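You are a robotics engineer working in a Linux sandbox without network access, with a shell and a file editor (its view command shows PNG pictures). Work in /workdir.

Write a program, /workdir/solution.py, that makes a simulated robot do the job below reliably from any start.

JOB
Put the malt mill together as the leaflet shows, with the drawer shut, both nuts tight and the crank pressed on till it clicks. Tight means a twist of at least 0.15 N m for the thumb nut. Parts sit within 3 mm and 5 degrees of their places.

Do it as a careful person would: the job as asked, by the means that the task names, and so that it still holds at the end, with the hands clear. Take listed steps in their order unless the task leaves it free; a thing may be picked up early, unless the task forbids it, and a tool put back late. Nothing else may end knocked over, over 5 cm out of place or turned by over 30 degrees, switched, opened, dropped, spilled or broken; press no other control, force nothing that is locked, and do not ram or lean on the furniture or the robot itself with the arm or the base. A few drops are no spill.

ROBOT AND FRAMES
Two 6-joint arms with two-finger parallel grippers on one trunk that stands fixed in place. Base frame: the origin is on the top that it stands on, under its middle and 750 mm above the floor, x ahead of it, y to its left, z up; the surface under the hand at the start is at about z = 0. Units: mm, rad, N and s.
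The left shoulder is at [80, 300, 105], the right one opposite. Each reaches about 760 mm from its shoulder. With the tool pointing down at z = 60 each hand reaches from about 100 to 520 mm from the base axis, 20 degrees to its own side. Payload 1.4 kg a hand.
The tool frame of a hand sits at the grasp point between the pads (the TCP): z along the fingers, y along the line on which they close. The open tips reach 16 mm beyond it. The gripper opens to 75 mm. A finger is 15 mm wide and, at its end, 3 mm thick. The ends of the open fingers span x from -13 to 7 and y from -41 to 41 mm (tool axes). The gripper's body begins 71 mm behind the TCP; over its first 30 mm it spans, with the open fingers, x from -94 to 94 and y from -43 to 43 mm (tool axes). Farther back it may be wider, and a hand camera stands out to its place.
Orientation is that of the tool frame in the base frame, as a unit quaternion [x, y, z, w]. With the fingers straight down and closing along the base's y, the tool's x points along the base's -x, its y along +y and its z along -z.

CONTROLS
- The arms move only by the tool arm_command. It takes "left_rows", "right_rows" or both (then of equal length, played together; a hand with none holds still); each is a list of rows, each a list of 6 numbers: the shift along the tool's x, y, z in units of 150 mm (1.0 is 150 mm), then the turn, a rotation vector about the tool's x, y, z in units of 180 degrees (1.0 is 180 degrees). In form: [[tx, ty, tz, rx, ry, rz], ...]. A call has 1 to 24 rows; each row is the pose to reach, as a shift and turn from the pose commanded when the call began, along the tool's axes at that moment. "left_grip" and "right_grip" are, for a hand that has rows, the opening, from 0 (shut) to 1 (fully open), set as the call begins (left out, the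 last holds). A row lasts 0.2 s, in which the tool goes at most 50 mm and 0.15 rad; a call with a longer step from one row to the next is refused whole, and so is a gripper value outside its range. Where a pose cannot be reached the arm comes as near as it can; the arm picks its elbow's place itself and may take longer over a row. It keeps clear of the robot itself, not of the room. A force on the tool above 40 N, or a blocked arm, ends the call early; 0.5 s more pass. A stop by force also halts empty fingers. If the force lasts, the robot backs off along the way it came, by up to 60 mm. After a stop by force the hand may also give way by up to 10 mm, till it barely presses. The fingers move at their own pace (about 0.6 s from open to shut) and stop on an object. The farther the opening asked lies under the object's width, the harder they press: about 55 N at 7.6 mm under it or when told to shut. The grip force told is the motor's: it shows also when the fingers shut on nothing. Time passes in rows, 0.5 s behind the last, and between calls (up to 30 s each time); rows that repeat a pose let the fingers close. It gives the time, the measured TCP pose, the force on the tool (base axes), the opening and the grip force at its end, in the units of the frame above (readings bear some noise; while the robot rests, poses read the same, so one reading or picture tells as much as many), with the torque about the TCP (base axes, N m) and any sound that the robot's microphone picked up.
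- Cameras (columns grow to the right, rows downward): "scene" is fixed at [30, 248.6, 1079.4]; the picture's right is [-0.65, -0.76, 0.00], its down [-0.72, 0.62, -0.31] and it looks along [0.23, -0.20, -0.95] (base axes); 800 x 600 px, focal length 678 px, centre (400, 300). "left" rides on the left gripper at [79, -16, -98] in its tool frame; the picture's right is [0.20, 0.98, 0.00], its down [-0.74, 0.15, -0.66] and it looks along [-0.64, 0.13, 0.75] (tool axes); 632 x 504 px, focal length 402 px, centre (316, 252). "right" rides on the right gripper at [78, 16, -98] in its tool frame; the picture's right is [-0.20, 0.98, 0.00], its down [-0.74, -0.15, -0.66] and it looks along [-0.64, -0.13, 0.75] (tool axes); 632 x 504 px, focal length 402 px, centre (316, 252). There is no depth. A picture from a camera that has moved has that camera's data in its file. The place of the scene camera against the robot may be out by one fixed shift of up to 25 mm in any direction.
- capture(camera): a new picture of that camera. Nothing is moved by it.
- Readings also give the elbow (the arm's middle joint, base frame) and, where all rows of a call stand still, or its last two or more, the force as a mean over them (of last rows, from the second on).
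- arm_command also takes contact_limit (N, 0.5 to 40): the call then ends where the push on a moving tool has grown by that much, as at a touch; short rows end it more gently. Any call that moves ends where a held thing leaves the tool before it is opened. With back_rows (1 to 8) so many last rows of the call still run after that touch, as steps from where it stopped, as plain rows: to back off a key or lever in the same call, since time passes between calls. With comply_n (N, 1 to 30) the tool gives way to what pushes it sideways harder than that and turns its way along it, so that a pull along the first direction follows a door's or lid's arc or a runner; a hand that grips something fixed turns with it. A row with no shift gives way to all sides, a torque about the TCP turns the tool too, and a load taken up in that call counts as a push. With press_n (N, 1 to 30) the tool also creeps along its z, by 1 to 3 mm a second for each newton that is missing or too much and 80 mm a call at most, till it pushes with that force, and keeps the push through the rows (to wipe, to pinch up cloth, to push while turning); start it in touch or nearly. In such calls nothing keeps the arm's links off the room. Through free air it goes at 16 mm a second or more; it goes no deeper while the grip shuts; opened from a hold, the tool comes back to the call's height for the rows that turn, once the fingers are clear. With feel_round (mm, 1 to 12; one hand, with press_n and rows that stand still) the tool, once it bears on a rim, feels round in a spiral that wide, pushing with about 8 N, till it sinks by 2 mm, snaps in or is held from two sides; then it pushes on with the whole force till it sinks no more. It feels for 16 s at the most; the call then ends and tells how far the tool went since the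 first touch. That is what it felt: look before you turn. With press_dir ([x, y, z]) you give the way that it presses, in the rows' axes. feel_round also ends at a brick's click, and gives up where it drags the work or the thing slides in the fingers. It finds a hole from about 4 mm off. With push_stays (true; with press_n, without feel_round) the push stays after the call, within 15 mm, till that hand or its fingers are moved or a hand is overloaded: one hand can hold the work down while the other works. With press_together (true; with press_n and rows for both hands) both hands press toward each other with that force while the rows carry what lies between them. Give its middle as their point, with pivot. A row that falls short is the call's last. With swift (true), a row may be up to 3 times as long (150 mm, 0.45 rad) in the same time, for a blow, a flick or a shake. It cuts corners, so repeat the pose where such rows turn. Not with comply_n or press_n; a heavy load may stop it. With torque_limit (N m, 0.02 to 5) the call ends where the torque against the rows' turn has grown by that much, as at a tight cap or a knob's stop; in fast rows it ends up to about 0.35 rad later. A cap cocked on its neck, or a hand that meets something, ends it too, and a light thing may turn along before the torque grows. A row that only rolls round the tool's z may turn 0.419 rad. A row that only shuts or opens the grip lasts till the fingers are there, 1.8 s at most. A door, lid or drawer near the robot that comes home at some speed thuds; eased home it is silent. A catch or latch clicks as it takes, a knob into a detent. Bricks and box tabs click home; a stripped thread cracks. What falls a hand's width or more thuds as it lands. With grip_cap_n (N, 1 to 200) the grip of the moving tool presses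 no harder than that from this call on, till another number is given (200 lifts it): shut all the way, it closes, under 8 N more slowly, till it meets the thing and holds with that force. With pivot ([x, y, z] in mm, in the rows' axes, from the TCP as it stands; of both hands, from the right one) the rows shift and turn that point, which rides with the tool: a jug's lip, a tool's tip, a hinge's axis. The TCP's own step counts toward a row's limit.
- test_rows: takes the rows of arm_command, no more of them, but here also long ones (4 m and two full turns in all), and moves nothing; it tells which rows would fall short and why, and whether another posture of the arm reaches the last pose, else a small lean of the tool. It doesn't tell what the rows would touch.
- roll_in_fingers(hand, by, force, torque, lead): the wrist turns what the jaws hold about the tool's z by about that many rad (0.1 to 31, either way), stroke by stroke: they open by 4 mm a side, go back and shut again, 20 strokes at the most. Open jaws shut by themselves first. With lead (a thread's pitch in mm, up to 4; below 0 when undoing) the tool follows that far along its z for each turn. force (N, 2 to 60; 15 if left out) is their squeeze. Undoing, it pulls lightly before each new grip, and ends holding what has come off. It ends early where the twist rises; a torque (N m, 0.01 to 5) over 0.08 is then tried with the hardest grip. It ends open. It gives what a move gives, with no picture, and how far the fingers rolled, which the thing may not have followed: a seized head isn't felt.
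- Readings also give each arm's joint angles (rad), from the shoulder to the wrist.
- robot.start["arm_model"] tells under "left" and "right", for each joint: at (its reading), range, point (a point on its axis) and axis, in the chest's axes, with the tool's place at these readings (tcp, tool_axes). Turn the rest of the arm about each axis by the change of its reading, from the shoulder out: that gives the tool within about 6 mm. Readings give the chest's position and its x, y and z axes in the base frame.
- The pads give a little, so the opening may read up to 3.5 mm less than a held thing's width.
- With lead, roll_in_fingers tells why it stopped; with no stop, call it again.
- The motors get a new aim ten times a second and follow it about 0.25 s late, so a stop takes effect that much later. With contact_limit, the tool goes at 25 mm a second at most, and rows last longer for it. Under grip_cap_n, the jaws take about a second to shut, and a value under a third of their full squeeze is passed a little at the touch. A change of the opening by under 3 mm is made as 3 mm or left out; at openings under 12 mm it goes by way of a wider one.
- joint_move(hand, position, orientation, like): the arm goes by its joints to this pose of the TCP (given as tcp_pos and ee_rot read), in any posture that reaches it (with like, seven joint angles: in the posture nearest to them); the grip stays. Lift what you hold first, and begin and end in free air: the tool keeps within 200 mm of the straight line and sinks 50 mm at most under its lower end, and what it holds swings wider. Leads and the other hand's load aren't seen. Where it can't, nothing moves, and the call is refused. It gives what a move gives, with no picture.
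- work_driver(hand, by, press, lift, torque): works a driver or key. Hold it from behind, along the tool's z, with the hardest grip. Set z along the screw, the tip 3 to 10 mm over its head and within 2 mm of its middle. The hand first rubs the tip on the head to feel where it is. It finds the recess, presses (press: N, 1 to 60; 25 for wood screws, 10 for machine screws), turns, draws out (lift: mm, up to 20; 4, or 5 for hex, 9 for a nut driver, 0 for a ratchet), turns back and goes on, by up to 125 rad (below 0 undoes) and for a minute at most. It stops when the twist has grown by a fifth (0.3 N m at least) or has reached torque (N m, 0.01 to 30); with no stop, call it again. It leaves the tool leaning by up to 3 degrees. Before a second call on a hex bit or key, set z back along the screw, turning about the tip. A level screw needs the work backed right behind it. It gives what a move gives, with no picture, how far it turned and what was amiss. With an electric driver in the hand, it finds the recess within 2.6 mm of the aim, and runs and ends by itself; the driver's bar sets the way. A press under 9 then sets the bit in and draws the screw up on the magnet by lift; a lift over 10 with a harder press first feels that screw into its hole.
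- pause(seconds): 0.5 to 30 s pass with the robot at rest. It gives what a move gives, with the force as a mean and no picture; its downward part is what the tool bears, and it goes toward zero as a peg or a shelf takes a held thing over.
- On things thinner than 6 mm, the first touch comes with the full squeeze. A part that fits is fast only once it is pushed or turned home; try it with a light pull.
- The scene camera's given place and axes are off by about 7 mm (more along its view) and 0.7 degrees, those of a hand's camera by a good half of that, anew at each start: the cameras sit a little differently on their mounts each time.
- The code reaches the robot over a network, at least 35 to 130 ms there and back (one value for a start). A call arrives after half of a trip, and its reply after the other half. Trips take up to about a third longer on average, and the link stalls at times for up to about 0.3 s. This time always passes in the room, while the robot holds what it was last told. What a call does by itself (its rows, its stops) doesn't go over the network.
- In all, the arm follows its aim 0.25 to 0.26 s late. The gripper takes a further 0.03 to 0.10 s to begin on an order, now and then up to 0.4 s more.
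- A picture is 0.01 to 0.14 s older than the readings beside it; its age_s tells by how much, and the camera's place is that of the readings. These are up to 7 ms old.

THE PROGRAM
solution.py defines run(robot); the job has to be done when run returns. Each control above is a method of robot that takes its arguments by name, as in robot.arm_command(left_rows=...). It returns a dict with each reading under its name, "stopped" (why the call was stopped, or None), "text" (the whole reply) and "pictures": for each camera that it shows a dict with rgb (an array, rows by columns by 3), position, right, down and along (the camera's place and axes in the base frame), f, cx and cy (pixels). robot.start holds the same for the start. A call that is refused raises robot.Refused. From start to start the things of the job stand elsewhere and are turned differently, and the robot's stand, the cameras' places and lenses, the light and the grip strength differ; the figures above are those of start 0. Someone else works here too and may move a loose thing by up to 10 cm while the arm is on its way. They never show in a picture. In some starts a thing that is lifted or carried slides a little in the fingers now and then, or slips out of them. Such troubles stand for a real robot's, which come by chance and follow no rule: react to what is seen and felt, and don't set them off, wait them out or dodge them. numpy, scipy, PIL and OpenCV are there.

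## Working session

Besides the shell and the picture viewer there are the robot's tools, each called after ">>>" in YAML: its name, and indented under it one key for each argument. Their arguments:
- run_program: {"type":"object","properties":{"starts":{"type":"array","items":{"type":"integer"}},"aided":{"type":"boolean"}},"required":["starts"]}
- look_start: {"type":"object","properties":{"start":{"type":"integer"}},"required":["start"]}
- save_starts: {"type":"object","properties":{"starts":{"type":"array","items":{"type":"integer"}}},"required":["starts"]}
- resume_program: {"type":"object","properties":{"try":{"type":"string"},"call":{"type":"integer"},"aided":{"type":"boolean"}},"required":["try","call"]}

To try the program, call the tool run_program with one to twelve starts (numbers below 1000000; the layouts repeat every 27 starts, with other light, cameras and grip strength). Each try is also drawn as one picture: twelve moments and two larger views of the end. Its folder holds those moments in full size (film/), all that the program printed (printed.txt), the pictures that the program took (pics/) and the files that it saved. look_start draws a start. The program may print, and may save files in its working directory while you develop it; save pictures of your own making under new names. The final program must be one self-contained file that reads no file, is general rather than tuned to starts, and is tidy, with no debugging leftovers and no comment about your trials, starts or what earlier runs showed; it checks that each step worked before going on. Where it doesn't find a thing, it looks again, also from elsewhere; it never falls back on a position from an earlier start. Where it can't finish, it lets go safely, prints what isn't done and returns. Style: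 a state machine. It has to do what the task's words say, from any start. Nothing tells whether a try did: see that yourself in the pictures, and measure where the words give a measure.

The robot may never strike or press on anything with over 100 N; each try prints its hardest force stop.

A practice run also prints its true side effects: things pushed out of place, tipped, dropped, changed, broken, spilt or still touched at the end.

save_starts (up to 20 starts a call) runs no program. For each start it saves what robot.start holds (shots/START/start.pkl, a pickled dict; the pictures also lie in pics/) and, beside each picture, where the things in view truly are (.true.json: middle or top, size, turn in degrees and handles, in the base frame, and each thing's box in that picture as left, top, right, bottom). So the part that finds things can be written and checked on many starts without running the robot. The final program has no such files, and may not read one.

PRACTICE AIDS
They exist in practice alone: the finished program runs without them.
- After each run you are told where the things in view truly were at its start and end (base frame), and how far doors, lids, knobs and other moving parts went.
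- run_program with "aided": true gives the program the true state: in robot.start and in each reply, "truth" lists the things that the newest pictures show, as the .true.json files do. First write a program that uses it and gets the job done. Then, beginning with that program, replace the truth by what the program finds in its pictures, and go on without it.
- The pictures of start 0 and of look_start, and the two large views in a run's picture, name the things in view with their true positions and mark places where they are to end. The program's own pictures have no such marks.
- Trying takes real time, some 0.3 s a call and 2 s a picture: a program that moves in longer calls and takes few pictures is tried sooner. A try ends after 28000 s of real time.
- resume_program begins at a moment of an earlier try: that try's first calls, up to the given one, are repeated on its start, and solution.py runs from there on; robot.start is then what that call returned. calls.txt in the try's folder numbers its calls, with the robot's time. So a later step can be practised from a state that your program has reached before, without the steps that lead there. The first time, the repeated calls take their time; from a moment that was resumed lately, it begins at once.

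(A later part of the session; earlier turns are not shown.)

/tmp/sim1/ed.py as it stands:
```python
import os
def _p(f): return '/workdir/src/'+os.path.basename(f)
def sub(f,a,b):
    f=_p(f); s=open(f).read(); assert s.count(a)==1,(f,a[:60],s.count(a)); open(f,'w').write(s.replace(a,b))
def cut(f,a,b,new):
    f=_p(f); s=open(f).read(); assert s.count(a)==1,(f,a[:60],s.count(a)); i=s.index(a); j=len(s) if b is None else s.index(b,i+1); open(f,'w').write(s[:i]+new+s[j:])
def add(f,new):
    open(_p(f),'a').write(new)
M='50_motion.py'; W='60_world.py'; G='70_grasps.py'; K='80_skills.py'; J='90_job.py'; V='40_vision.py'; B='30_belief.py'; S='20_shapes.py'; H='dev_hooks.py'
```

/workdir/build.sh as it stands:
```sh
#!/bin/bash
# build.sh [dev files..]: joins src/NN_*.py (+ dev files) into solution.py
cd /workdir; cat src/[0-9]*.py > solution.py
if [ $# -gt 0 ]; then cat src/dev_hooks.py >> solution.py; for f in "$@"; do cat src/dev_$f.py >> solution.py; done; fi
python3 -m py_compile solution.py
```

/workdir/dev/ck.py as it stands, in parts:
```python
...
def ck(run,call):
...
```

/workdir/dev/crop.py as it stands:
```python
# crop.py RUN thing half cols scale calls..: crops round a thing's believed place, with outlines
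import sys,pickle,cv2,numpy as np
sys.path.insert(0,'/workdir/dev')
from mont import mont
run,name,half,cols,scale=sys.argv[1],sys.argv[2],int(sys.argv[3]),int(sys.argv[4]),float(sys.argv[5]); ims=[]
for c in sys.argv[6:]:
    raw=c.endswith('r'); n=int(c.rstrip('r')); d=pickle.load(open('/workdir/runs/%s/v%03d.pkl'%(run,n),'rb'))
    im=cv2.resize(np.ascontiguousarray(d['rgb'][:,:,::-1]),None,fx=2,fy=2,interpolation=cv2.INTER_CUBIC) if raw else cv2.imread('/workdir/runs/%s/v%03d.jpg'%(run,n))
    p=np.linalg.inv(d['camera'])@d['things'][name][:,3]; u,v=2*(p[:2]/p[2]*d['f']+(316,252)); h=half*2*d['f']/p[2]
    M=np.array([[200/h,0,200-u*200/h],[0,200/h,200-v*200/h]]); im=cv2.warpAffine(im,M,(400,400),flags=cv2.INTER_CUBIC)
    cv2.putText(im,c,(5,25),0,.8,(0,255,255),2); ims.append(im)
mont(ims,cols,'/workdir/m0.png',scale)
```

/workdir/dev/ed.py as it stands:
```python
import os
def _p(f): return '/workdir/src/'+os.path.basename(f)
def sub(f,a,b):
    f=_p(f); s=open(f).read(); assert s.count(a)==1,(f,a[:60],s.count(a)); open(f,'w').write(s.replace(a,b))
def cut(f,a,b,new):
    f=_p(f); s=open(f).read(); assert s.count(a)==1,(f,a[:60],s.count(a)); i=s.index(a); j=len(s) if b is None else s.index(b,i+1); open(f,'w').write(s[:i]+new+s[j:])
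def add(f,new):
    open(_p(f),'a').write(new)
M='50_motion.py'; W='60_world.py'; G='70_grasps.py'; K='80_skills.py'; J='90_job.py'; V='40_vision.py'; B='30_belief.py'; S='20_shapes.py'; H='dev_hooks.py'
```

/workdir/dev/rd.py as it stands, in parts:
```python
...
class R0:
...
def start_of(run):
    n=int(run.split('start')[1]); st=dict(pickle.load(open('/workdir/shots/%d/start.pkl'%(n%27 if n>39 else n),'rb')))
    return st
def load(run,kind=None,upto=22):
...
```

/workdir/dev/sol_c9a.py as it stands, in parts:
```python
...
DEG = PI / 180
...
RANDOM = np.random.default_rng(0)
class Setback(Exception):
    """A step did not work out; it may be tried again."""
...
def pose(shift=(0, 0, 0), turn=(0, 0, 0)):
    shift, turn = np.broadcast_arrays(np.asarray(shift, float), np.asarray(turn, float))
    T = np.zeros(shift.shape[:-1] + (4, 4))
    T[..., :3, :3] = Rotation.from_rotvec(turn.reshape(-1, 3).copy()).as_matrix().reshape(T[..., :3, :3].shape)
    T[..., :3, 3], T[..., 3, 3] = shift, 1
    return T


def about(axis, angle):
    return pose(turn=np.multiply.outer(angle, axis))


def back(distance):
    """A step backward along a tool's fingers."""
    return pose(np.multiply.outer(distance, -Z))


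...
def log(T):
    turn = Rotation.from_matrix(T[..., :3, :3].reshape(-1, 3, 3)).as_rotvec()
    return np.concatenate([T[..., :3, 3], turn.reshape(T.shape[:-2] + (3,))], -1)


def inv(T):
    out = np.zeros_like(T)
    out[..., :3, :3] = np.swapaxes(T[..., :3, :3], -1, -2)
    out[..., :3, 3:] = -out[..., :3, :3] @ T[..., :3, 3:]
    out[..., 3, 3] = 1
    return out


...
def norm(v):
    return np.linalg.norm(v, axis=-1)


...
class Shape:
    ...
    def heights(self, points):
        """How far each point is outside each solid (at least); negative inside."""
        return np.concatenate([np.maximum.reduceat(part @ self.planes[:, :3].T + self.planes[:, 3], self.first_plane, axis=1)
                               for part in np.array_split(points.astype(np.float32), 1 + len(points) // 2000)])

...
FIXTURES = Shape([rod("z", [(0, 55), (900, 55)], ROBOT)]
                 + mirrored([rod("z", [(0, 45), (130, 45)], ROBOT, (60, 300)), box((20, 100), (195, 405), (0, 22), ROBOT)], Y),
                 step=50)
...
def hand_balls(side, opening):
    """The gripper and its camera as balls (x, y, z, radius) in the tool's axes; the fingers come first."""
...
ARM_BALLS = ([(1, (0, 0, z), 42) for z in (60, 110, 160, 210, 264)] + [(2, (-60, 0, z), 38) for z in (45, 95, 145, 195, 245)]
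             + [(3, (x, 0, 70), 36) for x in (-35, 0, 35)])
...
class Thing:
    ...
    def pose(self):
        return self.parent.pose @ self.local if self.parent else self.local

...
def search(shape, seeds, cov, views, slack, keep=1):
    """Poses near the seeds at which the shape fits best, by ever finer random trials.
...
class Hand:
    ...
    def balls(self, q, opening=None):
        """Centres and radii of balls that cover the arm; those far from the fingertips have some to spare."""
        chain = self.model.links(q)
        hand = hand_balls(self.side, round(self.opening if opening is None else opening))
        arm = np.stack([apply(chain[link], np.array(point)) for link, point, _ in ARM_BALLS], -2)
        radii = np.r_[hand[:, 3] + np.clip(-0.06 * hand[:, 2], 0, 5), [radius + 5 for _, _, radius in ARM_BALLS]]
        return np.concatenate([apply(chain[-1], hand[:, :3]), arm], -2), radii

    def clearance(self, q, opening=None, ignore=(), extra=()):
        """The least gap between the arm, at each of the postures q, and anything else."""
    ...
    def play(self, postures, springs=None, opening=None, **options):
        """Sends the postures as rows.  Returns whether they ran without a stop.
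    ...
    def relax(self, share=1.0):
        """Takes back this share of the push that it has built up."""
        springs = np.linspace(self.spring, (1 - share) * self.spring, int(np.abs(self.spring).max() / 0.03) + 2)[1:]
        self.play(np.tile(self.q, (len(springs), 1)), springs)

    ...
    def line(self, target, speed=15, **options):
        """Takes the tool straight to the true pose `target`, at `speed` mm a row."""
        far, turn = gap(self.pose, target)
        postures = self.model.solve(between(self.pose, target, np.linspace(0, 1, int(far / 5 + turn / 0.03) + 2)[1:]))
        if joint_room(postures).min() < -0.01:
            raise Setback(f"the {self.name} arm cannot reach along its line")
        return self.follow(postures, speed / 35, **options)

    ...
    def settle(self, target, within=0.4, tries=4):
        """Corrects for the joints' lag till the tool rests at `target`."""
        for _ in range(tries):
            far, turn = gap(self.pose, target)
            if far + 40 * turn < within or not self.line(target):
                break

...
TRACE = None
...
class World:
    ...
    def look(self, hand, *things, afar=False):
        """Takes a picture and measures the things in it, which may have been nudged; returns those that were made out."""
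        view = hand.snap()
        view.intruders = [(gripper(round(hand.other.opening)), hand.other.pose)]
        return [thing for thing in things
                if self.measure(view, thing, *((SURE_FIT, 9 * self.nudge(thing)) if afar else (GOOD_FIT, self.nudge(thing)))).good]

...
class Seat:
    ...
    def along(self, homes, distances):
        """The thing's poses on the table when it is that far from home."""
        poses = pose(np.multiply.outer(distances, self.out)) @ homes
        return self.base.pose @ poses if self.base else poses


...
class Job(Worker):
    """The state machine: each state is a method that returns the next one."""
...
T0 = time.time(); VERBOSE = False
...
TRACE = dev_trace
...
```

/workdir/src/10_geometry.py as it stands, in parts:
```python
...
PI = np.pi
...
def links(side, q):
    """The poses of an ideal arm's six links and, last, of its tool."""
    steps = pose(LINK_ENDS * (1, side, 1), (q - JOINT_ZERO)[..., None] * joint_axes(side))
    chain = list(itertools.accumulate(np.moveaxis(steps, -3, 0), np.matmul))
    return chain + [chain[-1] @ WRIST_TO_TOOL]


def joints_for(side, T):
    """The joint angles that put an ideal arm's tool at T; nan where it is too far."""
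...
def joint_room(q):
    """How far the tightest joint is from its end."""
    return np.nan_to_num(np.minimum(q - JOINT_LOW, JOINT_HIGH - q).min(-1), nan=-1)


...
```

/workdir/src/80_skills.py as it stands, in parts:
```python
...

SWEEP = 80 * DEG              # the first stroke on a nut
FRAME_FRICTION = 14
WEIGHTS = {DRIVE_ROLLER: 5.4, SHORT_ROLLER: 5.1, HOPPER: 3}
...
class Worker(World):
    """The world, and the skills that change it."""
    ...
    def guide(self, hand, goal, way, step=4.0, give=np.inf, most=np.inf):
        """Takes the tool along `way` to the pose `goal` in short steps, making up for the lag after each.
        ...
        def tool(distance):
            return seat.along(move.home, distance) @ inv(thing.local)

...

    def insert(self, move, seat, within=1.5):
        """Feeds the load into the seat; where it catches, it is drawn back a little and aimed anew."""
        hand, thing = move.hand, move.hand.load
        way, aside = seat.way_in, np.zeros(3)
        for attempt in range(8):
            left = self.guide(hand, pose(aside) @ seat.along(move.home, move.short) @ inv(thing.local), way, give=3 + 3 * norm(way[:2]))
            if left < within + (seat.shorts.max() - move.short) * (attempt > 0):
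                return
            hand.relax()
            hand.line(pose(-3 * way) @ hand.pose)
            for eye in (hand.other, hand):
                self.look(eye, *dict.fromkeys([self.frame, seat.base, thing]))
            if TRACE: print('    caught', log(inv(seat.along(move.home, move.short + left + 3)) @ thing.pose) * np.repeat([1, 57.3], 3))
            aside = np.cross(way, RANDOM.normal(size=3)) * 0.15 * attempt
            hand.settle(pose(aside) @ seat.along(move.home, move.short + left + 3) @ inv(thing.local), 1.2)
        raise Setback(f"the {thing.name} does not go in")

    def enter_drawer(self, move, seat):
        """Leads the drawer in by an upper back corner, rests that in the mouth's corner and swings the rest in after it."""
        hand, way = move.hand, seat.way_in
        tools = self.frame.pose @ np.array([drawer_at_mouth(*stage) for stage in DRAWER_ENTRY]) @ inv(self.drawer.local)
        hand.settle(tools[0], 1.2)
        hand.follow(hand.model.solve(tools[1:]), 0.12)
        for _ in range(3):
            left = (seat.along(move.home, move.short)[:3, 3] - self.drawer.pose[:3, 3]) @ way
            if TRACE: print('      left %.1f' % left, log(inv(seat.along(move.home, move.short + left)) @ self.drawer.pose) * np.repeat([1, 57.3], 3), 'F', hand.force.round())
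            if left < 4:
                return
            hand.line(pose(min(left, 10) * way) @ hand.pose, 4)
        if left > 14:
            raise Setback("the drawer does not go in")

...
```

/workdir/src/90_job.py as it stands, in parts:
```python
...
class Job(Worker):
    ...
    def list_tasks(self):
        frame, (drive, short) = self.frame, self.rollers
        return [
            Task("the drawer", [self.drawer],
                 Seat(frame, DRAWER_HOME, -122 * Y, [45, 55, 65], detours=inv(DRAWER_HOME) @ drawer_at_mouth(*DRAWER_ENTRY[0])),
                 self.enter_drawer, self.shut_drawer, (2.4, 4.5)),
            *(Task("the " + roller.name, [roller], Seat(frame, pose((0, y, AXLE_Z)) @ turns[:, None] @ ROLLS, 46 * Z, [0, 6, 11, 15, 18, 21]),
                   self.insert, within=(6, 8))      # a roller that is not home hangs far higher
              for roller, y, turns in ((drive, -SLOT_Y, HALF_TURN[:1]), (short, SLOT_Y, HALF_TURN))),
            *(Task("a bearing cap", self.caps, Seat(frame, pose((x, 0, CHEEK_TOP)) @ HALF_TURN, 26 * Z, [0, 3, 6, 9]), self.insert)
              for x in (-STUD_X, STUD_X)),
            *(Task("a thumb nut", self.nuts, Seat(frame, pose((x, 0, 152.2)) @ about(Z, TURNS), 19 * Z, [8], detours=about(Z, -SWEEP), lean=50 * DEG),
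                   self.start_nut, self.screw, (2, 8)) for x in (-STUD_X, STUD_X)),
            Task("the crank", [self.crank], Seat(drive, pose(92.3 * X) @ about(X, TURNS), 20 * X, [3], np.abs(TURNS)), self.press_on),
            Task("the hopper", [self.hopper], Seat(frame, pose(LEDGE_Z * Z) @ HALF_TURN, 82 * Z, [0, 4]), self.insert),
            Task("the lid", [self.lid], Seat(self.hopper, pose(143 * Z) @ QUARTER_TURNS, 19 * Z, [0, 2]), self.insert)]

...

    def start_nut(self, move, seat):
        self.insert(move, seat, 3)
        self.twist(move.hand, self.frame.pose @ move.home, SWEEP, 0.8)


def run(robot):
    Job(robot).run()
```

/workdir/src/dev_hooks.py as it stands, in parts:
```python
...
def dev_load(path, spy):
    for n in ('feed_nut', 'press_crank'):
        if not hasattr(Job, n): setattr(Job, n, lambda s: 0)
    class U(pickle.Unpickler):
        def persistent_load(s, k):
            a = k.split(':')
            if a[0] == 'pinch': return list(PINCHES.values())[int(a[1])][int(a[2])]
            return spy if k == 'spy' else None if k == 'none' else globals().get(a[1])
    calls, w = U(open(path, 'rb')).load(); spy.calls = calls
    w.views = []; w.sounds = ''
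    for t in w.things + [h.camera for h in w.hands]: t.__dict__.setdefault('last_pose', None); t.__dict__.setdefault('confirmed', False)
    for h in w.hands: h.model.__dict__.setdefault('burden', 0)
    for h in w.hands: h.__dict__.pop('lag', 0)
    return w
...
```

```bash
cd /workdir/dev; cat > e96.py <<'E'
from ed import *
cut(K,'''    def insert(self, move, seat, within=1.5):''','''    def enter_drawer(''','''    def insert(self, move, seat, threaded=False):
        """Feeds the load into the seat; where it catches, it is drawn back a little and aimed anew.

        A `threaded` one is in when it resists being drawn back.
        """
        hand, thing = move.hand, move.hand.load
        way, aside = seat.way_in, np.zeros(3)
        for attempt in range(12 if threaded else 8):
            left = self.guide(hand, pose(aside) @ seat.along(move.home, move.short) @ inv(thing.local), way, give=3 + 3 * norm(way[:2]))
            if not threaded and left < 1.5 + (seat.shorts.max() - move.short) * (attempt > 0):
                return
            hand.relax()
            at_rest = hand.q
            hand.line(pose((-9 if threaded else -3) * way) @ hand.pose, 4)
            if TRACE and threaded: print('      pull', hand.lag, hand.force.round())
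            if threaded and hand.lag @ way < -3.5:
                hand.play(np.tile(at_rest, (2, 1)), np.zeros(6))
                return
            for eye in (hand.other, hand):
                self.look(eye, *dict.fromkeys([self.frame, seat.base, thing]))
            if TRACE: print('    caught', log(inv(seat.along(move.home, move.short + left + 3)) @ thing.pose) * np.repeat([1, 57.3], 3))
            aside = np.cross(way, RANDOM.normal(size=3)) * min(0.2 * attempt, 1.2)
            hand.settle(pose(aside) @ seat.along(move.home, seat.length if threaded else move.short + left + 3) @ inv(thing.local), 1.2)
        raise Setback(f"the {thing.name} does not go in")

''')
sub(K,'''SWEEP = 80 * DEG              # the first stroke on a nut
''','')
sub(J,'''19 * Z, [8], detours=about(Z, -SWEEP), lean=50 * DEG),
                   self.start_nut, self.screw, (2, 8))''','''14 * Z, [4.5], lean=50 * DEG),
                   functools.partial(self.insert, threaded=True), self.screw, (2, 8))''')
cut(J,'''
    def start_nut(self, move, seat):''','''

def run(robot):''','')
E
python3 e96.py; cd ..; tail -12 src/90_job.py
cat src/75_floor.py | head -30; sed -n 1,110p src/20_shapes.py
```

```text
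        if best[1] is None:
            raise Setback("there is no room for it before the frame")
        return best[1]

    # ---- what some parts need beyond that

    def shut_drawer(self, drawer, home):
        self.push(drawer, home, -Y, 12)


def run(robot):
    Job(robot).run()


# ---------------------------------------------------------------------------------------- floor

class Floor:
    """A map of how much room there is round each point of the table; `over_boards`, their plates do not count."""
    CORNER, CELL = np.array([-100, -700]), 2

    def __init__(self, solids, over_boards=False):
        free = np.ones((700, 450), np.uint8)
        for shape, T in solids + [(FIXTURES, np.eye(4))]:
            for points, material in zip(shape.pieces, shape.materials):
                if not (over_boards and material == BOARD):
                    cv2.fillConvexPoly(free, cv2.convexHull(self.cells(apply(T, points))), 0)
        self.distances = self.CELL * cv2.distanceTransform(free, cv2.DIST_L2, 5).T

    def cells(self, points):
        return np.rint((points[..., :2] - self.CORNER) / self.CELL).astype(np.int32)

    def room(self, points):
        return self.distances[*np.moveaxis(np.clip(self.cells(points), 0, np.array(self.distances.shape) - 1), -1, 0)]

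    def room_round(self, poses, xs, ys):
        """The room round a rectangle that is given in the axes of each of the poses."""
        grid = np.meshgrid(*(np.linspace(a, b, int((b - a) / 14) + 2) for a, b in (xs, ys)), 0)
        return functools.reduce(np.minimum, (self.room(apply(poses, point)) for point in np.stack(grid, -1).reshape(-1, 3)))


class Slides:
    """The `stands` to which the frame can be slid from `start`, with the room round each and the cost of the way there."""


# --------------------------------------------------------------------------------- solid models

GREEN, PINE, BRASS, WOOD, METAL, BOARD, PAPER, ROBOT = range(8)
SIGHTS = apply(about(Z, np.arange(300) * PI * (3 - 5 ** 0.5)) @ about(Y, np.arccos(np.linspace(-0.997, 0.997, 300))), Z)


def box(x, y, z, material):
    return np.array(list(itertools.product(x, y, z)), float), material, False


def rod(axis, profile, material, at=(0, 0), sides=16):
    """A turned solid along `axis`; the profile lists (place along the axis, radius)."""
    angles = (np.arange(sides) + 0.5) * 2 * PI / sides
    grow = 2 / (1 + np.cos(PI / sides))
    points = np.array([(at[0] + grow * r * np.cos(a), at[1] + grow * r * np.sin(a), h)
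                       for h, r in profile for a in angles])
    return points[:, {"x": [2, 0, 1], "y": [0, 2, 1], "z": [0, 1, 2]}[axis]], material, True


def hull(points, material):
    return np.array(points, float), material, False


def mirrored(solids, axis):
    return solids + [(points * (1 - 2 * axis), *rest) for points, *rest in solids]


class Shape:
    """A union of convex solids, sampled along its edges and over its faces.

    holes: (centre, normal, radius) of bore mouths, which count as edges only.
    spin: the axis round which it looks the same.  twins: the turns that leave it as it is.
    ups: those of its axes that may point up when it lies loose.
    """

    def __init__(self, solids, holes=(), spin=None, twins=(np.eye(4),), ups=(Z,), step=2.0):
        self.spin, self.twins, self.ups, self.step = spin, np.array(twins), ups, step
        self.moves = np.eye(6) if spin is None else np.diag(np.r_[1, 1, 1, 1 - spin])
        self.pieces = [points for points, _, _ in solids]
        self.corners = np.vstack(self.pieces)
        self.low, self.high = self.corners.min(0), self.corners.max(0)
        self.middle = (self.low + self.high) / 2
        self.radius = norm(self.corners - self.middle).max()
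        self.marks = self.middle + 0.7 * self.radius * np.array([X, -X, Y, Z] if spin is None else [spin, -spin])
        faces = [self._faces(points) for points, _, _ in solids]
        self.planes = np.vstack(faces).astype(np.float32)
        self.first_plane = np.cumsum([0] + [len(f) for f in faces[:-1]])
        self.materials = np.array([material for _, material, _ in solids])
        self._sample_edges(solids, faces, holes)
        self._sample_faces(solids)

    @staticmethod
    def _faces(points):
        planes = ConvexHull(points).equations
        same = np.abs(planes[:, None] - planes) @ [1, 1, 1, 0.01] < 1e-4
        return planes[~np.tril(same, -1).any(1)]

    def _sample_edges(self, solids, faces, holes):
        rows = []
        for (points, _, smooth), planes in zip(solids, faces):
            touch = np.abs(points @ planes[:, :3].T + planes[:, 3]) < 1e-3
            for i, j in zip(*np.nonzero(np.triu(touch.T.astype(int) @ touch >= 2, 1))):
                ends, normals = points[touch[:, i] & touch[:, j]], planes[[i, j], :3]
                along = ends @ np.cross(*normals)
                a, b = ends[along.argmin()], ends[along.argmax()]
                count = max(1, round(norm(b - a) / self.step))
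                soft = normals[0] @ normals[1] > (0.8 if smooth else 0.95)
                rows += [np.r_[a + (b - a) * (k + 0.5) / count, unit(b - a), normals.ravel(), soft, norm(b - a) / count]
                         for k in range(count)]
        rows = np.array(rows)
        # An edge that is buried, or flush with a neighbour of the same stuff, cannot be seen.
        angles = (np.arange(12) + 0.5)[:, None, None] * PI / 6
        ring = rows[:, :3] + 0.25 * (np.cos(angles) * rows[:, 6:9] + np.sin(angles) * np.cross(rows[:, 3:6], rows[:, 6:9]))
        heights = self.heights(ring.reshape(-1, 3)).reshape(12, len(rows), -1)
        inside, stuff = heights.min(2) < 0, self.materials[heights.argmin(2)]
        mixed = np.where(inside, stuff, -1).max(0) > np.where(inside, stuff, 99).min(0)
        blunt = (rows[:, 6:9] * rows[:, 9:12]).sum(1) > 0.76
        rows = rows[(inside.sum(0) < 12) & ((inside.sum(0) != 6) | mixed | blunt)]
        doubles = [j for i, j in cKDTree(rows[:, :3]).query_pairs(0.45 * self.step)
                   if not rows[i, 12] and abs(rows[i, 3:6] @ rows[j, 3:6]) > 0.999
                   and norm(np.cross(rows[i, :3] - rows[j, :3], rows[i, 3:6])) < 0.05]
        rows = list(np.delete(rows, doubles, 0))
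        for centre, normal, radius in holes:
            for out in apply(about(normal, np.arange(12) * PI / 6), unit(np.cross(normal, (1, 2, 3)))):
                rows.append(np.r_[centre + radius * out, np.cross(normal, out), normal, normal, 0, radius * PI / 6])
        rows = np.array(rows)
        self.edges, self.edge_ways, self.edge_faces = rows[:, :3], rows[:, 3:6], rows[:, 6:12].reshape(-1, 2, 3)
        self.edge_soft, self.edge_lengths = rows[:, 12] > 0, rows[:, 13]

    def _sample_faces(self, solids, count=700):
        hulls = [ConvexHull(points) for points, _, _ in solids]
        triangles = np.vstack([h.points[h.simplices] for h in hulls])
        normals = np.vstack([h.equations[:, :3] for h in hulls])
        stuff = np.concatenate([np.full(len(h.simplices), m) for h, m in zip(hulls, self.materials)])
        areas = norm(np.cross(triangles[:, 1] - triangles[:, 0], triangles[:, 2] - triangles[:, 0]))
        chosen = RANDOM.choice(len(areas), count, p=areas / areas.sum())
        points = (RANDOM.dirichlet([1, 1, 1], count)[:, :, None] * triangles[chosen]).sum(1)
        bare = self.heights(points + 0.3 * normals[chosen]).min(1) > 0
        self.spots, self.spot_faces, self.spot_materials = points[bare], normals[chosen][bare], stuff[chosen][bare]

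    def heights(self, points):
        """How far each point is outside each solid (at least); negative inside."""
        return np.concatenate([np.maximum.reduceat(part @ self.planes[:, :3].T + self.planes[:, 3], self.first_plane, axis=1)
                               for part in np.array_split(points.astype(np.float32), 1 + len(points) // 2000)])

    def hides(self, eye, points, grow=-0.12):
        """Whether the shape, grown by `grow`, stands between the eye and each point."""
        over = (self.planes[:, :3] @ eye + self.planes[:, 3] - grow).astype(np.float32)
```

```bash
cd /workdir/dev; export OMP_NUM_THREADS=1 OPENBLAS_NUM_THREADS=1; cat det2.py; python3 - <<'E'
import json,glob
for n in range(27):
    f=glob.glob('/workdir/shots/%d/**/*scene.true.json'%n,recursive=True)[0]; d=json.load(open(f)); d=d if isinstance(d,list) else d['things']
    print(n,*[(t['name'][-3:],[int(c) for c in t['centre']],t['tilt']) for t in d if 'nut' in t['name'] or 'cap' in t['name']])
E
grep -n -A8 "^FIXTURES" ../src/20_shapes.py; ls -d ../runs/04[3-9]*
```

```text
from rd import *
np.set_printoptions(precision=1,suppress=True,linewidth=170)
SH={'malt mill frame':FRAME,'short roller':SHORT_ROLLER,'drive roller':DRIVE_ROLLER,'bearing cap':CAP,'thumb nut':NUT,'mill crank':CRANK,'grist drawer':DRAWER,'mill hopper':HOPPER,'hopper lid':LID,'roller board':ROLLER_BOARD,'hopper board':HOPPER_BOARD,'malt mill leaflet':LEAFLET}
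def truth(run):
    n=int(run.split('start')[1])%27; out=[]
    for f in glob.glob('/workdir/shots/%d/pics/*.true.json'%n)+glob.glob('/workdir/shots/%d/pics/*.true.json'%(n+27)):
        t=json.load(open(f)); t=t if isinstance(t,list) else t['things']
        for u in t:
            if u['name'] in SH and not any(o['name']==u['name'] and norm(np.subtract(o['centre'],u['centre']))<15 for o in out): out.append(u)
    return out
S.DEEP=None; S.TRACE=lambda *a:0
def survey(run):
    w,V=load(run)
    for h in w.hands: w.learn_mount([v for v in V if v.hand is h][::2])
    w.relocate=lambda t:0; w.make_out(V)
    return w,V
if __name__=='__main__':
  for run in sys.argv[1:]:
    t0=time.time(); w,V=survey(run); TR=truth(run)
    off=[u['centre'] for u in TR if 'frame' in u['name']][0]-w.frame.middle
    print(run,'%.0fs'%(time.time()-t0),off,'yaw%+.1f'%((np.degrees(log(w.frame.pose)[5])-[u['yaw'] for u in TR if 'frame' in u['name']][0]+180)%360-180),end=' ')
    for t in w.things[1:]:
        U=[u for u in TR if SH[u['name']] is t.shape]
        if not t.known: print(t.name,'NONE',getattr(t,'merits',0),[u['centre'] for u in U],end='; '); continue
        d=min([norm(t.middle+off-u['centre']) for u in U] or [-1])
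        print(t.name[:1]+t.name[-2:],'%.0f'%d,t.merits[:2] if t is w.drawer else t.merits[0],'yaw%+.0f'%((np.degrees(log(t.pose)[5])-U[0]['yaw']+180)%360-180) if t is w.drawer else '',t.middle.round() if d>20 else '',end='; ')
    print()

0 ('cap', [440, -200, 28], 0) ('cap', [440, -255, 28], 0) ('nut', [395, -145, 9], 14) ('nut', [333, -191, 16], 0)
1 ('cap', [417, -175, 27], 7) ('cap', [438, -246, 28], 0) ('nut', [225, -391, 16], 0) ('nut', [267, -172, 16], 0)
2 ('cap', [432, -146, 18], 94) ('cap', [440, -255, 28], 0) ('nut', [223, -213, 16], 0) ('nut', [329, -192, 16], 0)
3 ('cap', [446, -57, 16], 0) ('cap', [424, -167, 28], 0) ('nut', [466, -100, 16], 0) ('nut', [337, -105, 16], 0)
4 ('cap', [370, -248, 24], 0) ('cap', [444, -167, 24], 0) ('nut', [454, -214, 16], 0) ('nut', [332, -180, 16], 0)
5 ('cap', [371, -65, 24], 0) ('cap', [403, -154, 26], 5) ('nut', [252, -308, 8], 0) ('nut', [282, -83, 16], 0)
6 ('cap', [351, -251, 20], 14) ('cap', [390, -355, 28], 0) ('nut', [310, -381, 16], 0) ('nut', [238, -264, 16], 0)
7 ('cap', [352, -283, 24], 0) ('cap', [387, -197, 16], 0) ('nut', [266, -275, 16], 0)
8 ('cap', [440, -300, 28], 0) ('cap', [440, -355, 28], 0) ('nut', [209, -256, 16], 0) ('nut', [354, -266, 16], 0)
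9 ('cap', [345, -150, 24], 0) ('cap', [470, -163, 24], 0) ('nut', [239, -214, 16], 0) ('nut', [274, -162, 16], 0)
10 ('cap', [388, -252, 28], 0) ('cap', [387, -307, 28], 0) ('nut', [155, -221, 16], 0) ('nut', [272, -271, 16], 0)
11 ('cap', [492, -77, 20], 14) ('cap', [441, -172, 28], 0) ('nut', [242, -82, 16], 0)
12 ('cap', [396, -215, 24], 0) ('cap', [221, -505, 16], 180) ('nut', [142, -230, 9], 14) ('nut', [288, -219, 16], 0)
13 ('cap', [440, -150, 28], 0) ('cap', [366, -96, 16], 0) ('nut', [438, -90, 10], 90) ('nut', [339, -150, 16], 0)
14 ('cap', [380, -204, 24], 0) ('cap', [511, -262, 20], 14) ('nut', [216, -220, 16], 0) ('nut', [253, -190, 16], 0)
15 ('cap', [430, -22, 11], 90) ('cap', [396, -120, 25], 4) ('nut', [234, -46, 9], 15) ('nut', [277, -69, 16], 0)
16 ('cap', [399, -194, 24], 0) ('cap', [439, -275, 28], 0) ('nut', [288, -180, 16], 0)
17 ('cap', [421, -285, 26], 8) ('cap', [391, -354, 28], 0) ('nut', [160, -493, 16], 0) ('nut', [303, -355, 16], 0)
18 ('cap', [381, -175, 24], 0) ('cap', [440, -255, 28], 0) ('nut', [233, -145, 9], 14) ('nut', [287, -210, 16], 0)
19 ('cap', [424, -236, 28], 2) ('cap', [243, -392, 19], 90) ('nut', [231, -139, 10], 90) ('nut', [308, -220, 16], 0)
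20 ('cap', [431, -167, 20], 14) ('cap', [389, -258, 28], 0) ('nut', [176, -141, 10], 90) ('nut', [304, -179, 16], 0)
21 ('cap', [469, -138, 22], 172) ('cap', [440, -255, 28], 0) ('nut', [241, -144, 8], 0) ('nut', [280, -211, 16], 0)
22 ('cap', [422, -75, 25], 7) ('cap', [432, -165, 28], 0) ('nut', [238, -43, 10], 90) ('nut', [339, -111, 16], 0)
23 ('cap', [385, -86, 27], 6) ('cap', [391, -159, 28], 0) ('nut', [315, -172, 16], 0) ('nut', [269, -105, 16], 0)
24 ('cap', [211, -505, 20], 14) ('cap', [361, -279, 24], 0) ('nut', [344, -491, 16], 0) ('nut', [297, -298, 16], 0)
25 ('cap', [502, -44, 20], 14) ('cap', [516, -158, 20], 14) ('nut', [206, -74, 16], 0) ('nut', [300, -95, 16], 0)
26 ('cap', [438, -160, 24], 0) ('cap', [440, -255, 28], 0) ('nut', [189, -154, 8], 0) ('nut', [268, -199, 16], 0)
213:FIXTURES = Shape([rod("z", [(0, 55), (900, 55)], ROBOT)]
214-                 + mirrored([rod("z", [(0, 45), (130, 45)], ROBOT, (60, 300)), box((20, 100), (195, 405), (0, 22), ROBOT)], Y),
215-                 step=50)
216-
217-# A finger's sections in the tool's axes: z, back x, front x, inner and outer y beyond half the opening.
218-FINGER = np.array([(16, -5, 6, 0.1, 2.7), (2, -17.2, 6.3, 0, 4.9), (-10, -28, 6.3, 0.75, 7), (-28, -44, 6.3, 1.8, 14.1),
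219-                   (-45, -61.5, 6.2, 3, 21.6), (-56, -94, 6.3, 3.6, 25.7), (-72, -94, 6.5, 5, 25.2)])
220-FULL_OPENING = 75
221-
../runs/043_start0
../runs/044_start13
../runs/044_start2
../runs/044_start7
../runs/045_start2
../runs/046_start2
../runs/047_start1
../runs/047_start13
../runs/047_start18
../runs/047_start19
../runs/047_start23
../runs/047_start3
../runs/047_start5
../runs/047_start7
../runs/048_start1
../runs/048_start13
../runs/048_start19
../runs/048_start3
../runs/048_start7
../runs/049_start12
../runs/049_start28
../runs/049_start34
../runs/049_start40
../runs/049_start46
```

```bash
cd /workdir; cat > src/dev_a.py <<'E'
def run(robot):
    w = Job(robot); out = []
    for k in range(700):
        h = w.hands[k % 2]; T0 = h.told_pose
        while True:
            a, r = RANDOM.uniform(-100, 100) * DEG, RANDOM.uniform(70, 230) if k % 8 < 6 else RANDOM.uniform(230, 420)
            p = np.r_[60 + r * np.cos(a), 300 * h.side + r * np.sin(a), RANDOM.uniform(10, 220 if k % 4 < 2 else 60)]
            T = pose(p) @ about(Z, RANDOM.uniform(0, 6.3)) @ about(Y, RANDOM.uniform(0, 50) * DEG) @ about(Z, RANDOM.uniform(0, 6.3)) @ about(Y, PI)
            q = np.linspace(h.q, joints_for(h.side, T), 25)[1:]
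            if np.isfinite(q).all() and joint_room(q).min() > .03 and (h.clearance(q[-1:], 40, [h.other])[0] < 20): break
        rows = log(inv(T0) @ links(h.side, q)[-1]) / np.repeat([150, PI], 3)
        try: r = robot.test_rows(**{h.name + '_rows': rows.tolist()})
        except robot.Refused as e: print('refused', e); continue
        out.append((h.side, q, r['text']))
        if k < 4: print(r['text'][:500])
    pickle.dump(out, open('rows.pkl', 'wb'))
E
./build.sh a; sed -n 221,255p src/20_shapes.py; grep -n "JOINT_LOW =\|JOINT_HIGH =\|JOINT_LOW, \|^LINK_ENDS" src/10_geometry.py
```

```text
def finger_solids(opening, sections=FINGER):
    return mirrored([hull([(x, opening / 2 + y, row[0]) for row in pair for x in row[1:3] for y in row[3:]], ROBOT)
                     for pair in itertools.pairwise(sections)], Y)


def gripper_solids(opening):
    return finger_solids(opening) + [box((-94, 13), (-70, 70), (-90, -62), ROBOT)]


OPEN_FINGERS = Shape(finger_solids(FULL_OPENING, FINGER[:5]))


@functools.cache
def gripper(opening):
    return Shape(gripper_solids(opening), step=20)


@functools.cache
def hand_balls(side, opening):
    """The gripper and its camera as balls (x, y, z, radius) in the tool's axes; the fingers come first."""
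    balls = []
    for z in (16, 12, 8, 3, -3, -10, -18, -27, -36, -45, -56, -68):
        back, front, inner, outer = (np.interp(-z, -FINGER[:, 0], FINGER[:, k]) for k in range(1, 5))
        for x in np.linspace(back, front, int((front - back) / (5 if z > 0 else 12)) + 2):
            balls += [(x, s * (opening / 2 + y), z, 0) for s in (-1, 1) for y in (inner, outer)]
    balls += [(x, y, -84, 15) for x in (-82, -56, -30, -4) for y in (-39, -13, 13, 39)]
    balls += [(x, -16 * side, -110, r) for x, r in ((10, 12), (30, 12), (50, 12), (80, 22))]
    return np.array(balls + [(-44, 0, z, 33) for z in (-115, -140, -165)] + [(-78, 0, -105, 22)])


# The rest of an arm as (link, point on it, radius).
ARM_BALLS = ([(1, (0, 0, z), 42) for z in (60, 110, 160, 210, 264)] + [(2, (-60, 0, z), 38) for z in (45, 95, 145, 195, 245)]
             + [(3, (x, 0, 70), 36) for x in (-35, 0, 35)])
122:JOINT_LOW = np.array([-2.583, -1.536, 0.035, -1.536, 0.035, -2.059])
123:JOINT_HIGH = np.array([3.019, 2.059, 3.054, 1.536, 3.107, 2.059])
125:LINK_ENDS = np.array([(60, 300, 105), (20, 0, 0), (0, 0, 264), (-60, 0, 245), (0, 0, 74), (0, 0, 0)])
163:    return np.nan_to_num(np.minimum(q - JOINT_LOW, JOINT_HIGH - q).min(-1), nan=-1)
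```

>>> run_program:
  starts: [0]
  aided: true

```text
start 0: the program ran to its end; ended at 83 s after 700 calls; force stops 0; side effects: none; picture: runs/052_start0/film.png
truly, at the start (base frame, mm): malt mill frame middle [344.0, 25.0, 77.0], turned 21.0 degrees; short roller middle [265.0, -267.0, 30.0], turned -90.0 degrees; drive roller middle [288.0, -332.0, 30.0], turned -90.0 degrees; bearing cap middle [440.0, -200.0, 28.0], turned -90.0 degrees; bearing cap middle [440.0, -255.0, 28.0], turned -90.0 degrees; mill hopper middle [404.0, 217.0, 80.0], turned -94.0 degrees; hopper lid middle [450.0, 407.0, 36.0], turned -103.0 degrees; grist drawer middle [244.0, 274.0, 36.0], turned -94.0 degrees; thumb nut middle [395.0, -145.0, 9.0], turned 5.0 degrees; thumb nut middle [333.0, -191.0, 16.0], turned -26.0 degrees; mill crank middle [442.0, -344.0, 19.0], turned 0.0 degrees; roller board middle [350.0, -275.0, 20.0], turned -90.0 degrees; hopper board middle [329.0, 298.0, 9.0], turned -94.0 degrees; malt mill leaflet middle [639.0, 73.0, 133.0], turned -94.0 degrees
truly, at the end (base frame, mm): malt mill frame middle [344.0, 25.0, 77.0], turned 21.0 degrees; short roller middle [265.0, -267.0, 30.0], turned -90.0 degrees; drive roller middle [288.0, -332.0, 30.0], turned -90.0 degrees; bearing cap middle [440.0, -200.0, 28.0], turned -90.0 degrees; bearing cap middle [440.0, -255.0, 28.0], turned -90.0 degrees; mill hopper middle [404.0, 217.0, 80.0], turned -94.0 degrees; hopper lid middle [450.0, 407.0, 36.0], turned -103.0 degrees; grist drawer middle [244.0, 274.0, 36.0], turned -94.0 degrees; thumb nut middle [395.0, -145.0, 9.0], turned 5.0 degrees; thumb nut middle [333.0, -191.0, 16.0], turned -26.0 degrees; mill crank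 middle [442.0, -344.0, 19.0], turned 0.0 degrees; roller board middle [350.0, -275.0, 20.0], turned -90.0 degrees; hopper board middle [329.0, 298.0, 9.0], turned -94.0 degrees; malt mill leaflet middle [639.0, 73.0, 133.0], turned -94.0 degrees
left hand would fall short: row 21, 22, 23, 24 (row 21: the arm would meet the robot's body; short by 2.0 mm and 0.07 rad; no clear posture reaches the last pose from here; it does with the tool turned by [0.122, 0.489, 0.157] rad about the base axes)
every row is in reach
every row is in reach
right hand would fall short: row 22, 23, 24 (row 22: the arm would meet the robot's body; short by 5.0 mm and 0.035 rad; no clear posture reaches the last pose from here)
```

```bash
cd /workdir/dev; export OMP_NUM_THREADS=1 OPENBLAS_NUM_THREADS=1; cat > sc.py <<'E'
from rd import *
import re,collections
np.set_printoptions(precision=0,suppress=True,linewidth=170)
w=Worker(R0(start_of('x_start0'))); D=pickle.load(open('/workdir/runs/052_start0/rows.pkl','rb'))
for h in w.hands: h.model.errors[:]=0
def gaps(h,q):
    c,r=h.balls(q,75); n=len(ARM_BALLS); o=slice(0,-n); up=slice(-n,5-n)
    fix=FIXTURES.heights(c[:,o].reshape(-1,3)).reshape(len(q),-1,len(FIXTURES.pieces))-r[o][None,:,None]
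    a=np.sqrt(((c[:,o,None]-c[:,None,up])**2).sum(-1))-r[o][:,None]-r[up]
    return fix,a,c,r
if __name__=='__main__':
    print(collections.Counter(re.sub(r'[\d.]+','',(re.findall(r'\(row \d+: ([^;]*)',t) or ['ok'])[0]) for _,_,t in D))
    rows=[]
    for s,q,t in D:
        m=re.search(r"\(row (\d+): the arm would meet the robot's body",t)
        if not m: continue
        k=int(m[1])-1; h=w.hands[s<0]; fix,a,c,r=gaps(h,q[k-1:k+1]); cl=h.clearance(q[k-1:k+1],75,[h.other])
        i,j=np.unravel_index(fix[1].argmin(),fix[1].shape); hb=hand_balls(s,75)
        rows.append((cl[1],cl[0],fix[1].min(),j,a[1].min(),*(q[k]/DEG),*hb[i,:3],*(h.model.tool(q[k])[:3,3]*(1,s,1))))
    rows=np.array(rows); rows=rows[np.argsort(-rows[:,0])]; print(len(rows)); print(rows[:60:2]); print(np.percentile(rows[:,0],[10,25,50,75,90,97]))
E
python3 sc.py
```

```text
Counter({'ok': 382, "the arm would meet the robot's body": 298, 'joint  at its end ( is at the shoulder)': 20})
298
[[  33.   11.   33.    0.   36.  104.  -17.  133.   78.   97.  -80.  -61.   63.  -68.   92.  159.   81.]
 [  30.   34.   30.    4.   45.  -69.   -5.  130.   73.   95.   42.   -5.  -38.   16.  119.  415.   58.]
 [  25.   36.   25.    2.   79.   82.  -45.  156.   27.  120.   24.   80.  -16. -110.  157.  106.   65.]
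 [  23.   15.   23.    0.   50.   76.   -6.  128.   75.  102.   76.   80.  -16. -110.   89.  152.   56.]
 [  21.   23.   21.    2.   43. -107.    7.  129.   75.   76.   39.   -5.   38.   16.   88.  437.   54.]
 [  20.   28.   20.    2.   37.   41.  -33.  145.   63.   74.   57.   -5.   40.   16.  100.  160.   67.]
 [  17.   25.   17.    1.   46.  104.  -57.  159.   48.  127.   70.  -44.    0. -140.   86.  134.   49.]
 [  17.   25.   17.    3.   27.  -52.  -29.  139.   71.   92.  -69.    6.   63.  -68.   98.  422.   68.]
 [  17.   25.   17.    2.   43.   60.  -29.  142.   64.   86.   68.   -5.   40.   16.   81.  155.   59.]
 [  16.   26.   16.    1.   38.   14.  -33.  147.   60.   82.   43.    6.   63.  -68.  162.  219.   45.]
 [  15.   25.   15.    3.   29.   88.  -35.  139.   68.   86.  -55.    6.   63.  -68.   90.  174.   74.]
 [  15.   23.   15.    3.   29.  -28.  -18.  143.   71.   83.   84.  -49.  -63.  -56.  183.  293.   41.]
 [  14.   26.   14.    1.   16.  -85.   -9.  134.   77.   84.   37.    6.   40.   16.  112.  386.   68.]
 [  14.   26.   14.    1.   30.    8.  -22.  144.   65.   81.   34.    6.   63.  -56.  148.  236.   44.]
 [  13.   20.   13.    1.   35.   -3.  -44.  145.   63.   81.   56.    6.   63.  -68.  191.  243.   76.]
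 [  13.   23.   13.    1.   14.   72.  -25.  134.   78.   95.   50.    6.   59.  -45.   74.  197.   86.]
 [  12.   19.   12.    1.   37.   56.  -45.  147.   66.   95.   91.  -38.   63.  -68.  111.  168.   64.]
 [  12.   17.   12.    2.   62.   87.  -18.  140.   58.   91.   51.    6.   42.    3.   36.  146.   37.]
 [  12.   20.   12.    3.    4.   35.  -52.  136.   82.   97. -106.  -52.   55.  -36.  194.  284.  130.]
 [  11.   18.   15.    2.   48.   75.   -6.  133.   71.   86.  -79.    6.  -38.   16.  126.  175.   39.]
 [  11.   22.   11.    1.   10.  -47.  -12.  135.   85.   78. -102.   -5.  -40.   16.  122.  378.   60.]
 [  11.   20.   11.    3.   18.  -60.  -22.  140.   76.   98.  -75.  -27.   63.  -56.   52.  418.   63.]
 [  10.   22.   10.    1.   23.  -34.  -34.  140.   70.   89.   42.    6.   63.  -68.  167.  335.   71.]
 [  10.   17.   10.    3.   27.   16.  -17.  146.   66.  107.  -52.    6.   63.  -68.  168.  353.   42.]
 [  10.   15.   10.    3.   34.  -18.  -41.  151.   63.   49.  -82.    6.   63.  -68.  194.  262.   49.]
 [   9.   14.   23.    2.    9.   72.   -9.  134.   72.   99.  -30.   -5.  -38.   16.  138.  213.   61.]
 [   9.   18.    9.    3.    7.   -6.    1.  134.   85.   93.  -78.  -16.   42.    3.  134.  359.   62.]
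 [   9.   14.    9.    1.   -1.   51.  -22.  137.   82.   81.  106.  -62.   59.  -45.   79.  169.   77.]
 [   9.   19.   14.    1.   38.    2.  -33.  150.   58.   92.   40.    6.   63.  -68.  170.  274.   27.]
 [   9.   17.    9.    3.   12.   32.  -36.  134.   81.   90.   70.   -5.  -55.  -36.  125.  209.  101.]]
[-26. -15.  -0.   7.  13.  21.]
```

```bash
cd /workdir/dev; export OMP_NUM_THREADS=1 OPENBLAS_NUM_THREADS=1; cat ck.py; cat > sc2.py <<'E'
from sc import *
from ck import ck
np.set_printoptions(precision=1)
q=np.array([[-54.7,-28.8,136.9,51.8,89.3,-9.5]])*DEG; h=w.hands[1]
fix,a,c,r=gaps(h,q); print(fix.min(1),a.min(),h.model.tool(q)[0,:3,3])
for call in (342,350,358):
    v=ck('049_start46',call); g=v.hands[1]; fix,a,c,r=gaps(h,g.q[None]); print(call,g.q/DEG,fix.min(1),a.min(),g.pose[:3,3],g.told_pose[:3,3],gaps(g,g.q[None])[0].min(1))
# the outliers
for s,q,t in D:
    m=re.search(r"\(row (\d+): the arm would meet the robot's body",t)
    if not m: continue
    k=int(m[1])-1; h=w.hands[s<0]; fix,a,c,r=gaps(h,q[k:k+1])
    if min(fix.min(),a.min())>18: print(k,s,q[k]/DEG,fix.min(1),a.min().round(),t[t.index('(row'):][40:90])
E
python3 sc2.py
```

```text
from rd import *
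np.set_printoptions(precision=1,suppress=True,linewidth=170)
def ck(run,call):
    f=glob.glob('/workdir/runs/%s/ck_%d_*.pkl'%(run,call))[0]
    class R: start={}; Refused=RuntimeError
    import types
    m=types.ModuleType('__main__')
    class U(pickle.Unpickler):
        def persistent_load(s,k):
            a=k.split(':')
            if a[0]=='pinch': return list(PINCHES.values())[int(a[1])][int(a[2])]
            return None if k in('spy','none') else getattr(S,a[1],None)
    w=U(open(f,"rb")).load()[1]
    for h in w.hands: h.model.__dict__.setdefault("burden",0)
    return w
[[289.6 589.3 528.9  -0.7  69.3]] 7.003208715382286 [ 163.3 -455.    76.6]Traceback (most recent call last):
  File "/workdir/dev/sc2.py", line 7, in <module>
    v=ck('049_start46',call); g=v.hands[1]; fix,a,c,r=gaps(h,g.q[None]); print(call,g.q/DEG,fix.min(1),a.min(),g.pose[:3,3],g.told_pose[:3,3],gaps(g,g.q[None])[0].min(1))
  File "/workdir/dev/ck.py", line 13, in ck
    w=U(open(f,"rb")).load()[1]
      ~~~~~~~~~~~~~~~~~~~~^^
AttributeError: 'Job' object has no attribute 'start_nut'
```

```bash
cd /workdir/dev; export OMP_NUM_THREADS=1 OPENBLAS_NUM_THREADS=1; sed -i "s/for n in ('feed_nut', 'press_crank'):/for n in ('feed_nut', 'press_crank', 'start_nut'):/" ../src/dev_hooks.py; sed -i "s/^def ck(run,call):/Job.start_nut=lambda s:0\ndef ck(run,call):/" ck.py; python3 sc2.py
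```

```text
[[289.6 589.3 528.9  -0.7  69.3]] 7.003208715382286 [ 163.3 -455.    76.6]
342 [-51.8 -20.8 132.9  58.4  92.5  -8.4] [[291.4 589.7 529.3   9.2  60.3]] 1.817521291094664 [ 169.4 -452.6   76.7] [ 156.1 -444.2   71.5] [[296.9 591.4 530.9  10.1  66.2]]
350 [-50.5 -15.5 139.   47.6  93.1  -8.2] [[299.8 595.8 535.4  10.9  60. ]] 13.478298571123304 [ 177.9 -457.6   35.3] [ 163.2 -449.1   30.6] [[305.9 597.6 537.2  20.4  64.2]]
358 [-48.5 -23.4 128.7  64.7  95.5  -6.1] [[282.8 580.4 519.9  33.6  63.2]] 3.092353699731973 [ 173.3 -443.   102.2] [ 154.4 -437.9   97.6] [[287.9 579.5 519.   30.1  65.7]]
23 -1 [ 76.9 -12.8 134.9  67.9  85.3  68.1] [[ 24.7 314.7 254.2  49.9  19.8]] 49.0 body; short by 9.0 mm and 0.0 rad; no clear postur
19 1 [ 40.7 -33.1 144.5  63.5  74.3  56.6] [[ 76.6  20.9  20.  365.8 305.4]] 37.0 body; short by 7.0 mm and 0.017 rad; no clear post
17 1 [-106.9    6.7  128.5   74.5   76.1   38.7] [[340.3  50.2  21.5 650.2 589.8]] 43.0 body; short by 14.0 mm and 0.157 rad; no clear pos
21 -1 [ 91.8 -22.9 133.2  80.9  96.5 -88.2] [[ 46.2 353.8 293.4  22.1  51.7]] 24.0 body; short by 4.0 mm and 2.147 rad; no clear post
19 1 [ 89.1 -11.7 134.1  70.7 102.7 -37.8] [[ 32.   38.2  26.4 307.9 247.5]] 31.0 body; short by 6.0 mm and 0.052 rad; no clear post
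16 1 [103.8 -17.3 132.6  77.6  97.5 -80. ] [[ 32.6  37.6  50.  336.1 275.6]] 36.0 body; short by 6.0 mm and 2.234 rad; no clear post
23 1 [ 58.   15.7 124.   77.2  78.7  48.7] [[ 25.5  60.2  20.  318.4 244.4]] 50.0 body; short by 13.0 mm and 0.035 rad; no clear pos
18 -1 [-106.   -18.5  133.5   81.5   89.5   82.6] [[300.7 610.6 550.1  21.   43.6]] 20.0 body; short by 6.0 mm and 2.688 rad; no clear post
21 -1 [-87.4  -3.9 128.5  75.2  95.8  72. ] [[345.  654.2 593.8  54.8  30. ]] 46.0 body; short by 9.0 mm and 0.07 rad; no clear postu
23 1 [ 81.6 -44.8 155.7  27.2 120.1  24.4] [[ 59.3  40.4  24.9 295.4 234.9]] 79.0 body; short by 3.0 mm and 0.017 rad; no clear post
20 -1 [ 88.  -19.6 134.7  74.4 110.3  87.8] [[ 45.7 337.  275.9  34.8  30.2]] 38.0 body; short by 11.0 mm and 0.035 rad; no clear pos
17 1 [ 75.8  -5.6 128.   74.8 101.7  76.2] [[ 22.8  58.6  30.7 313.  252.6]] 50.0 body; short by 5.0 mm and 0.017 rad; no clear post
20 -1 [-69.   -5.5 129.6  73.1  95.5  42.3] [[333.9 601.9 541.4  49.7  30.2]] 45.0 body; short by 9.0 mm and 0.07 rad; no clear postu
```

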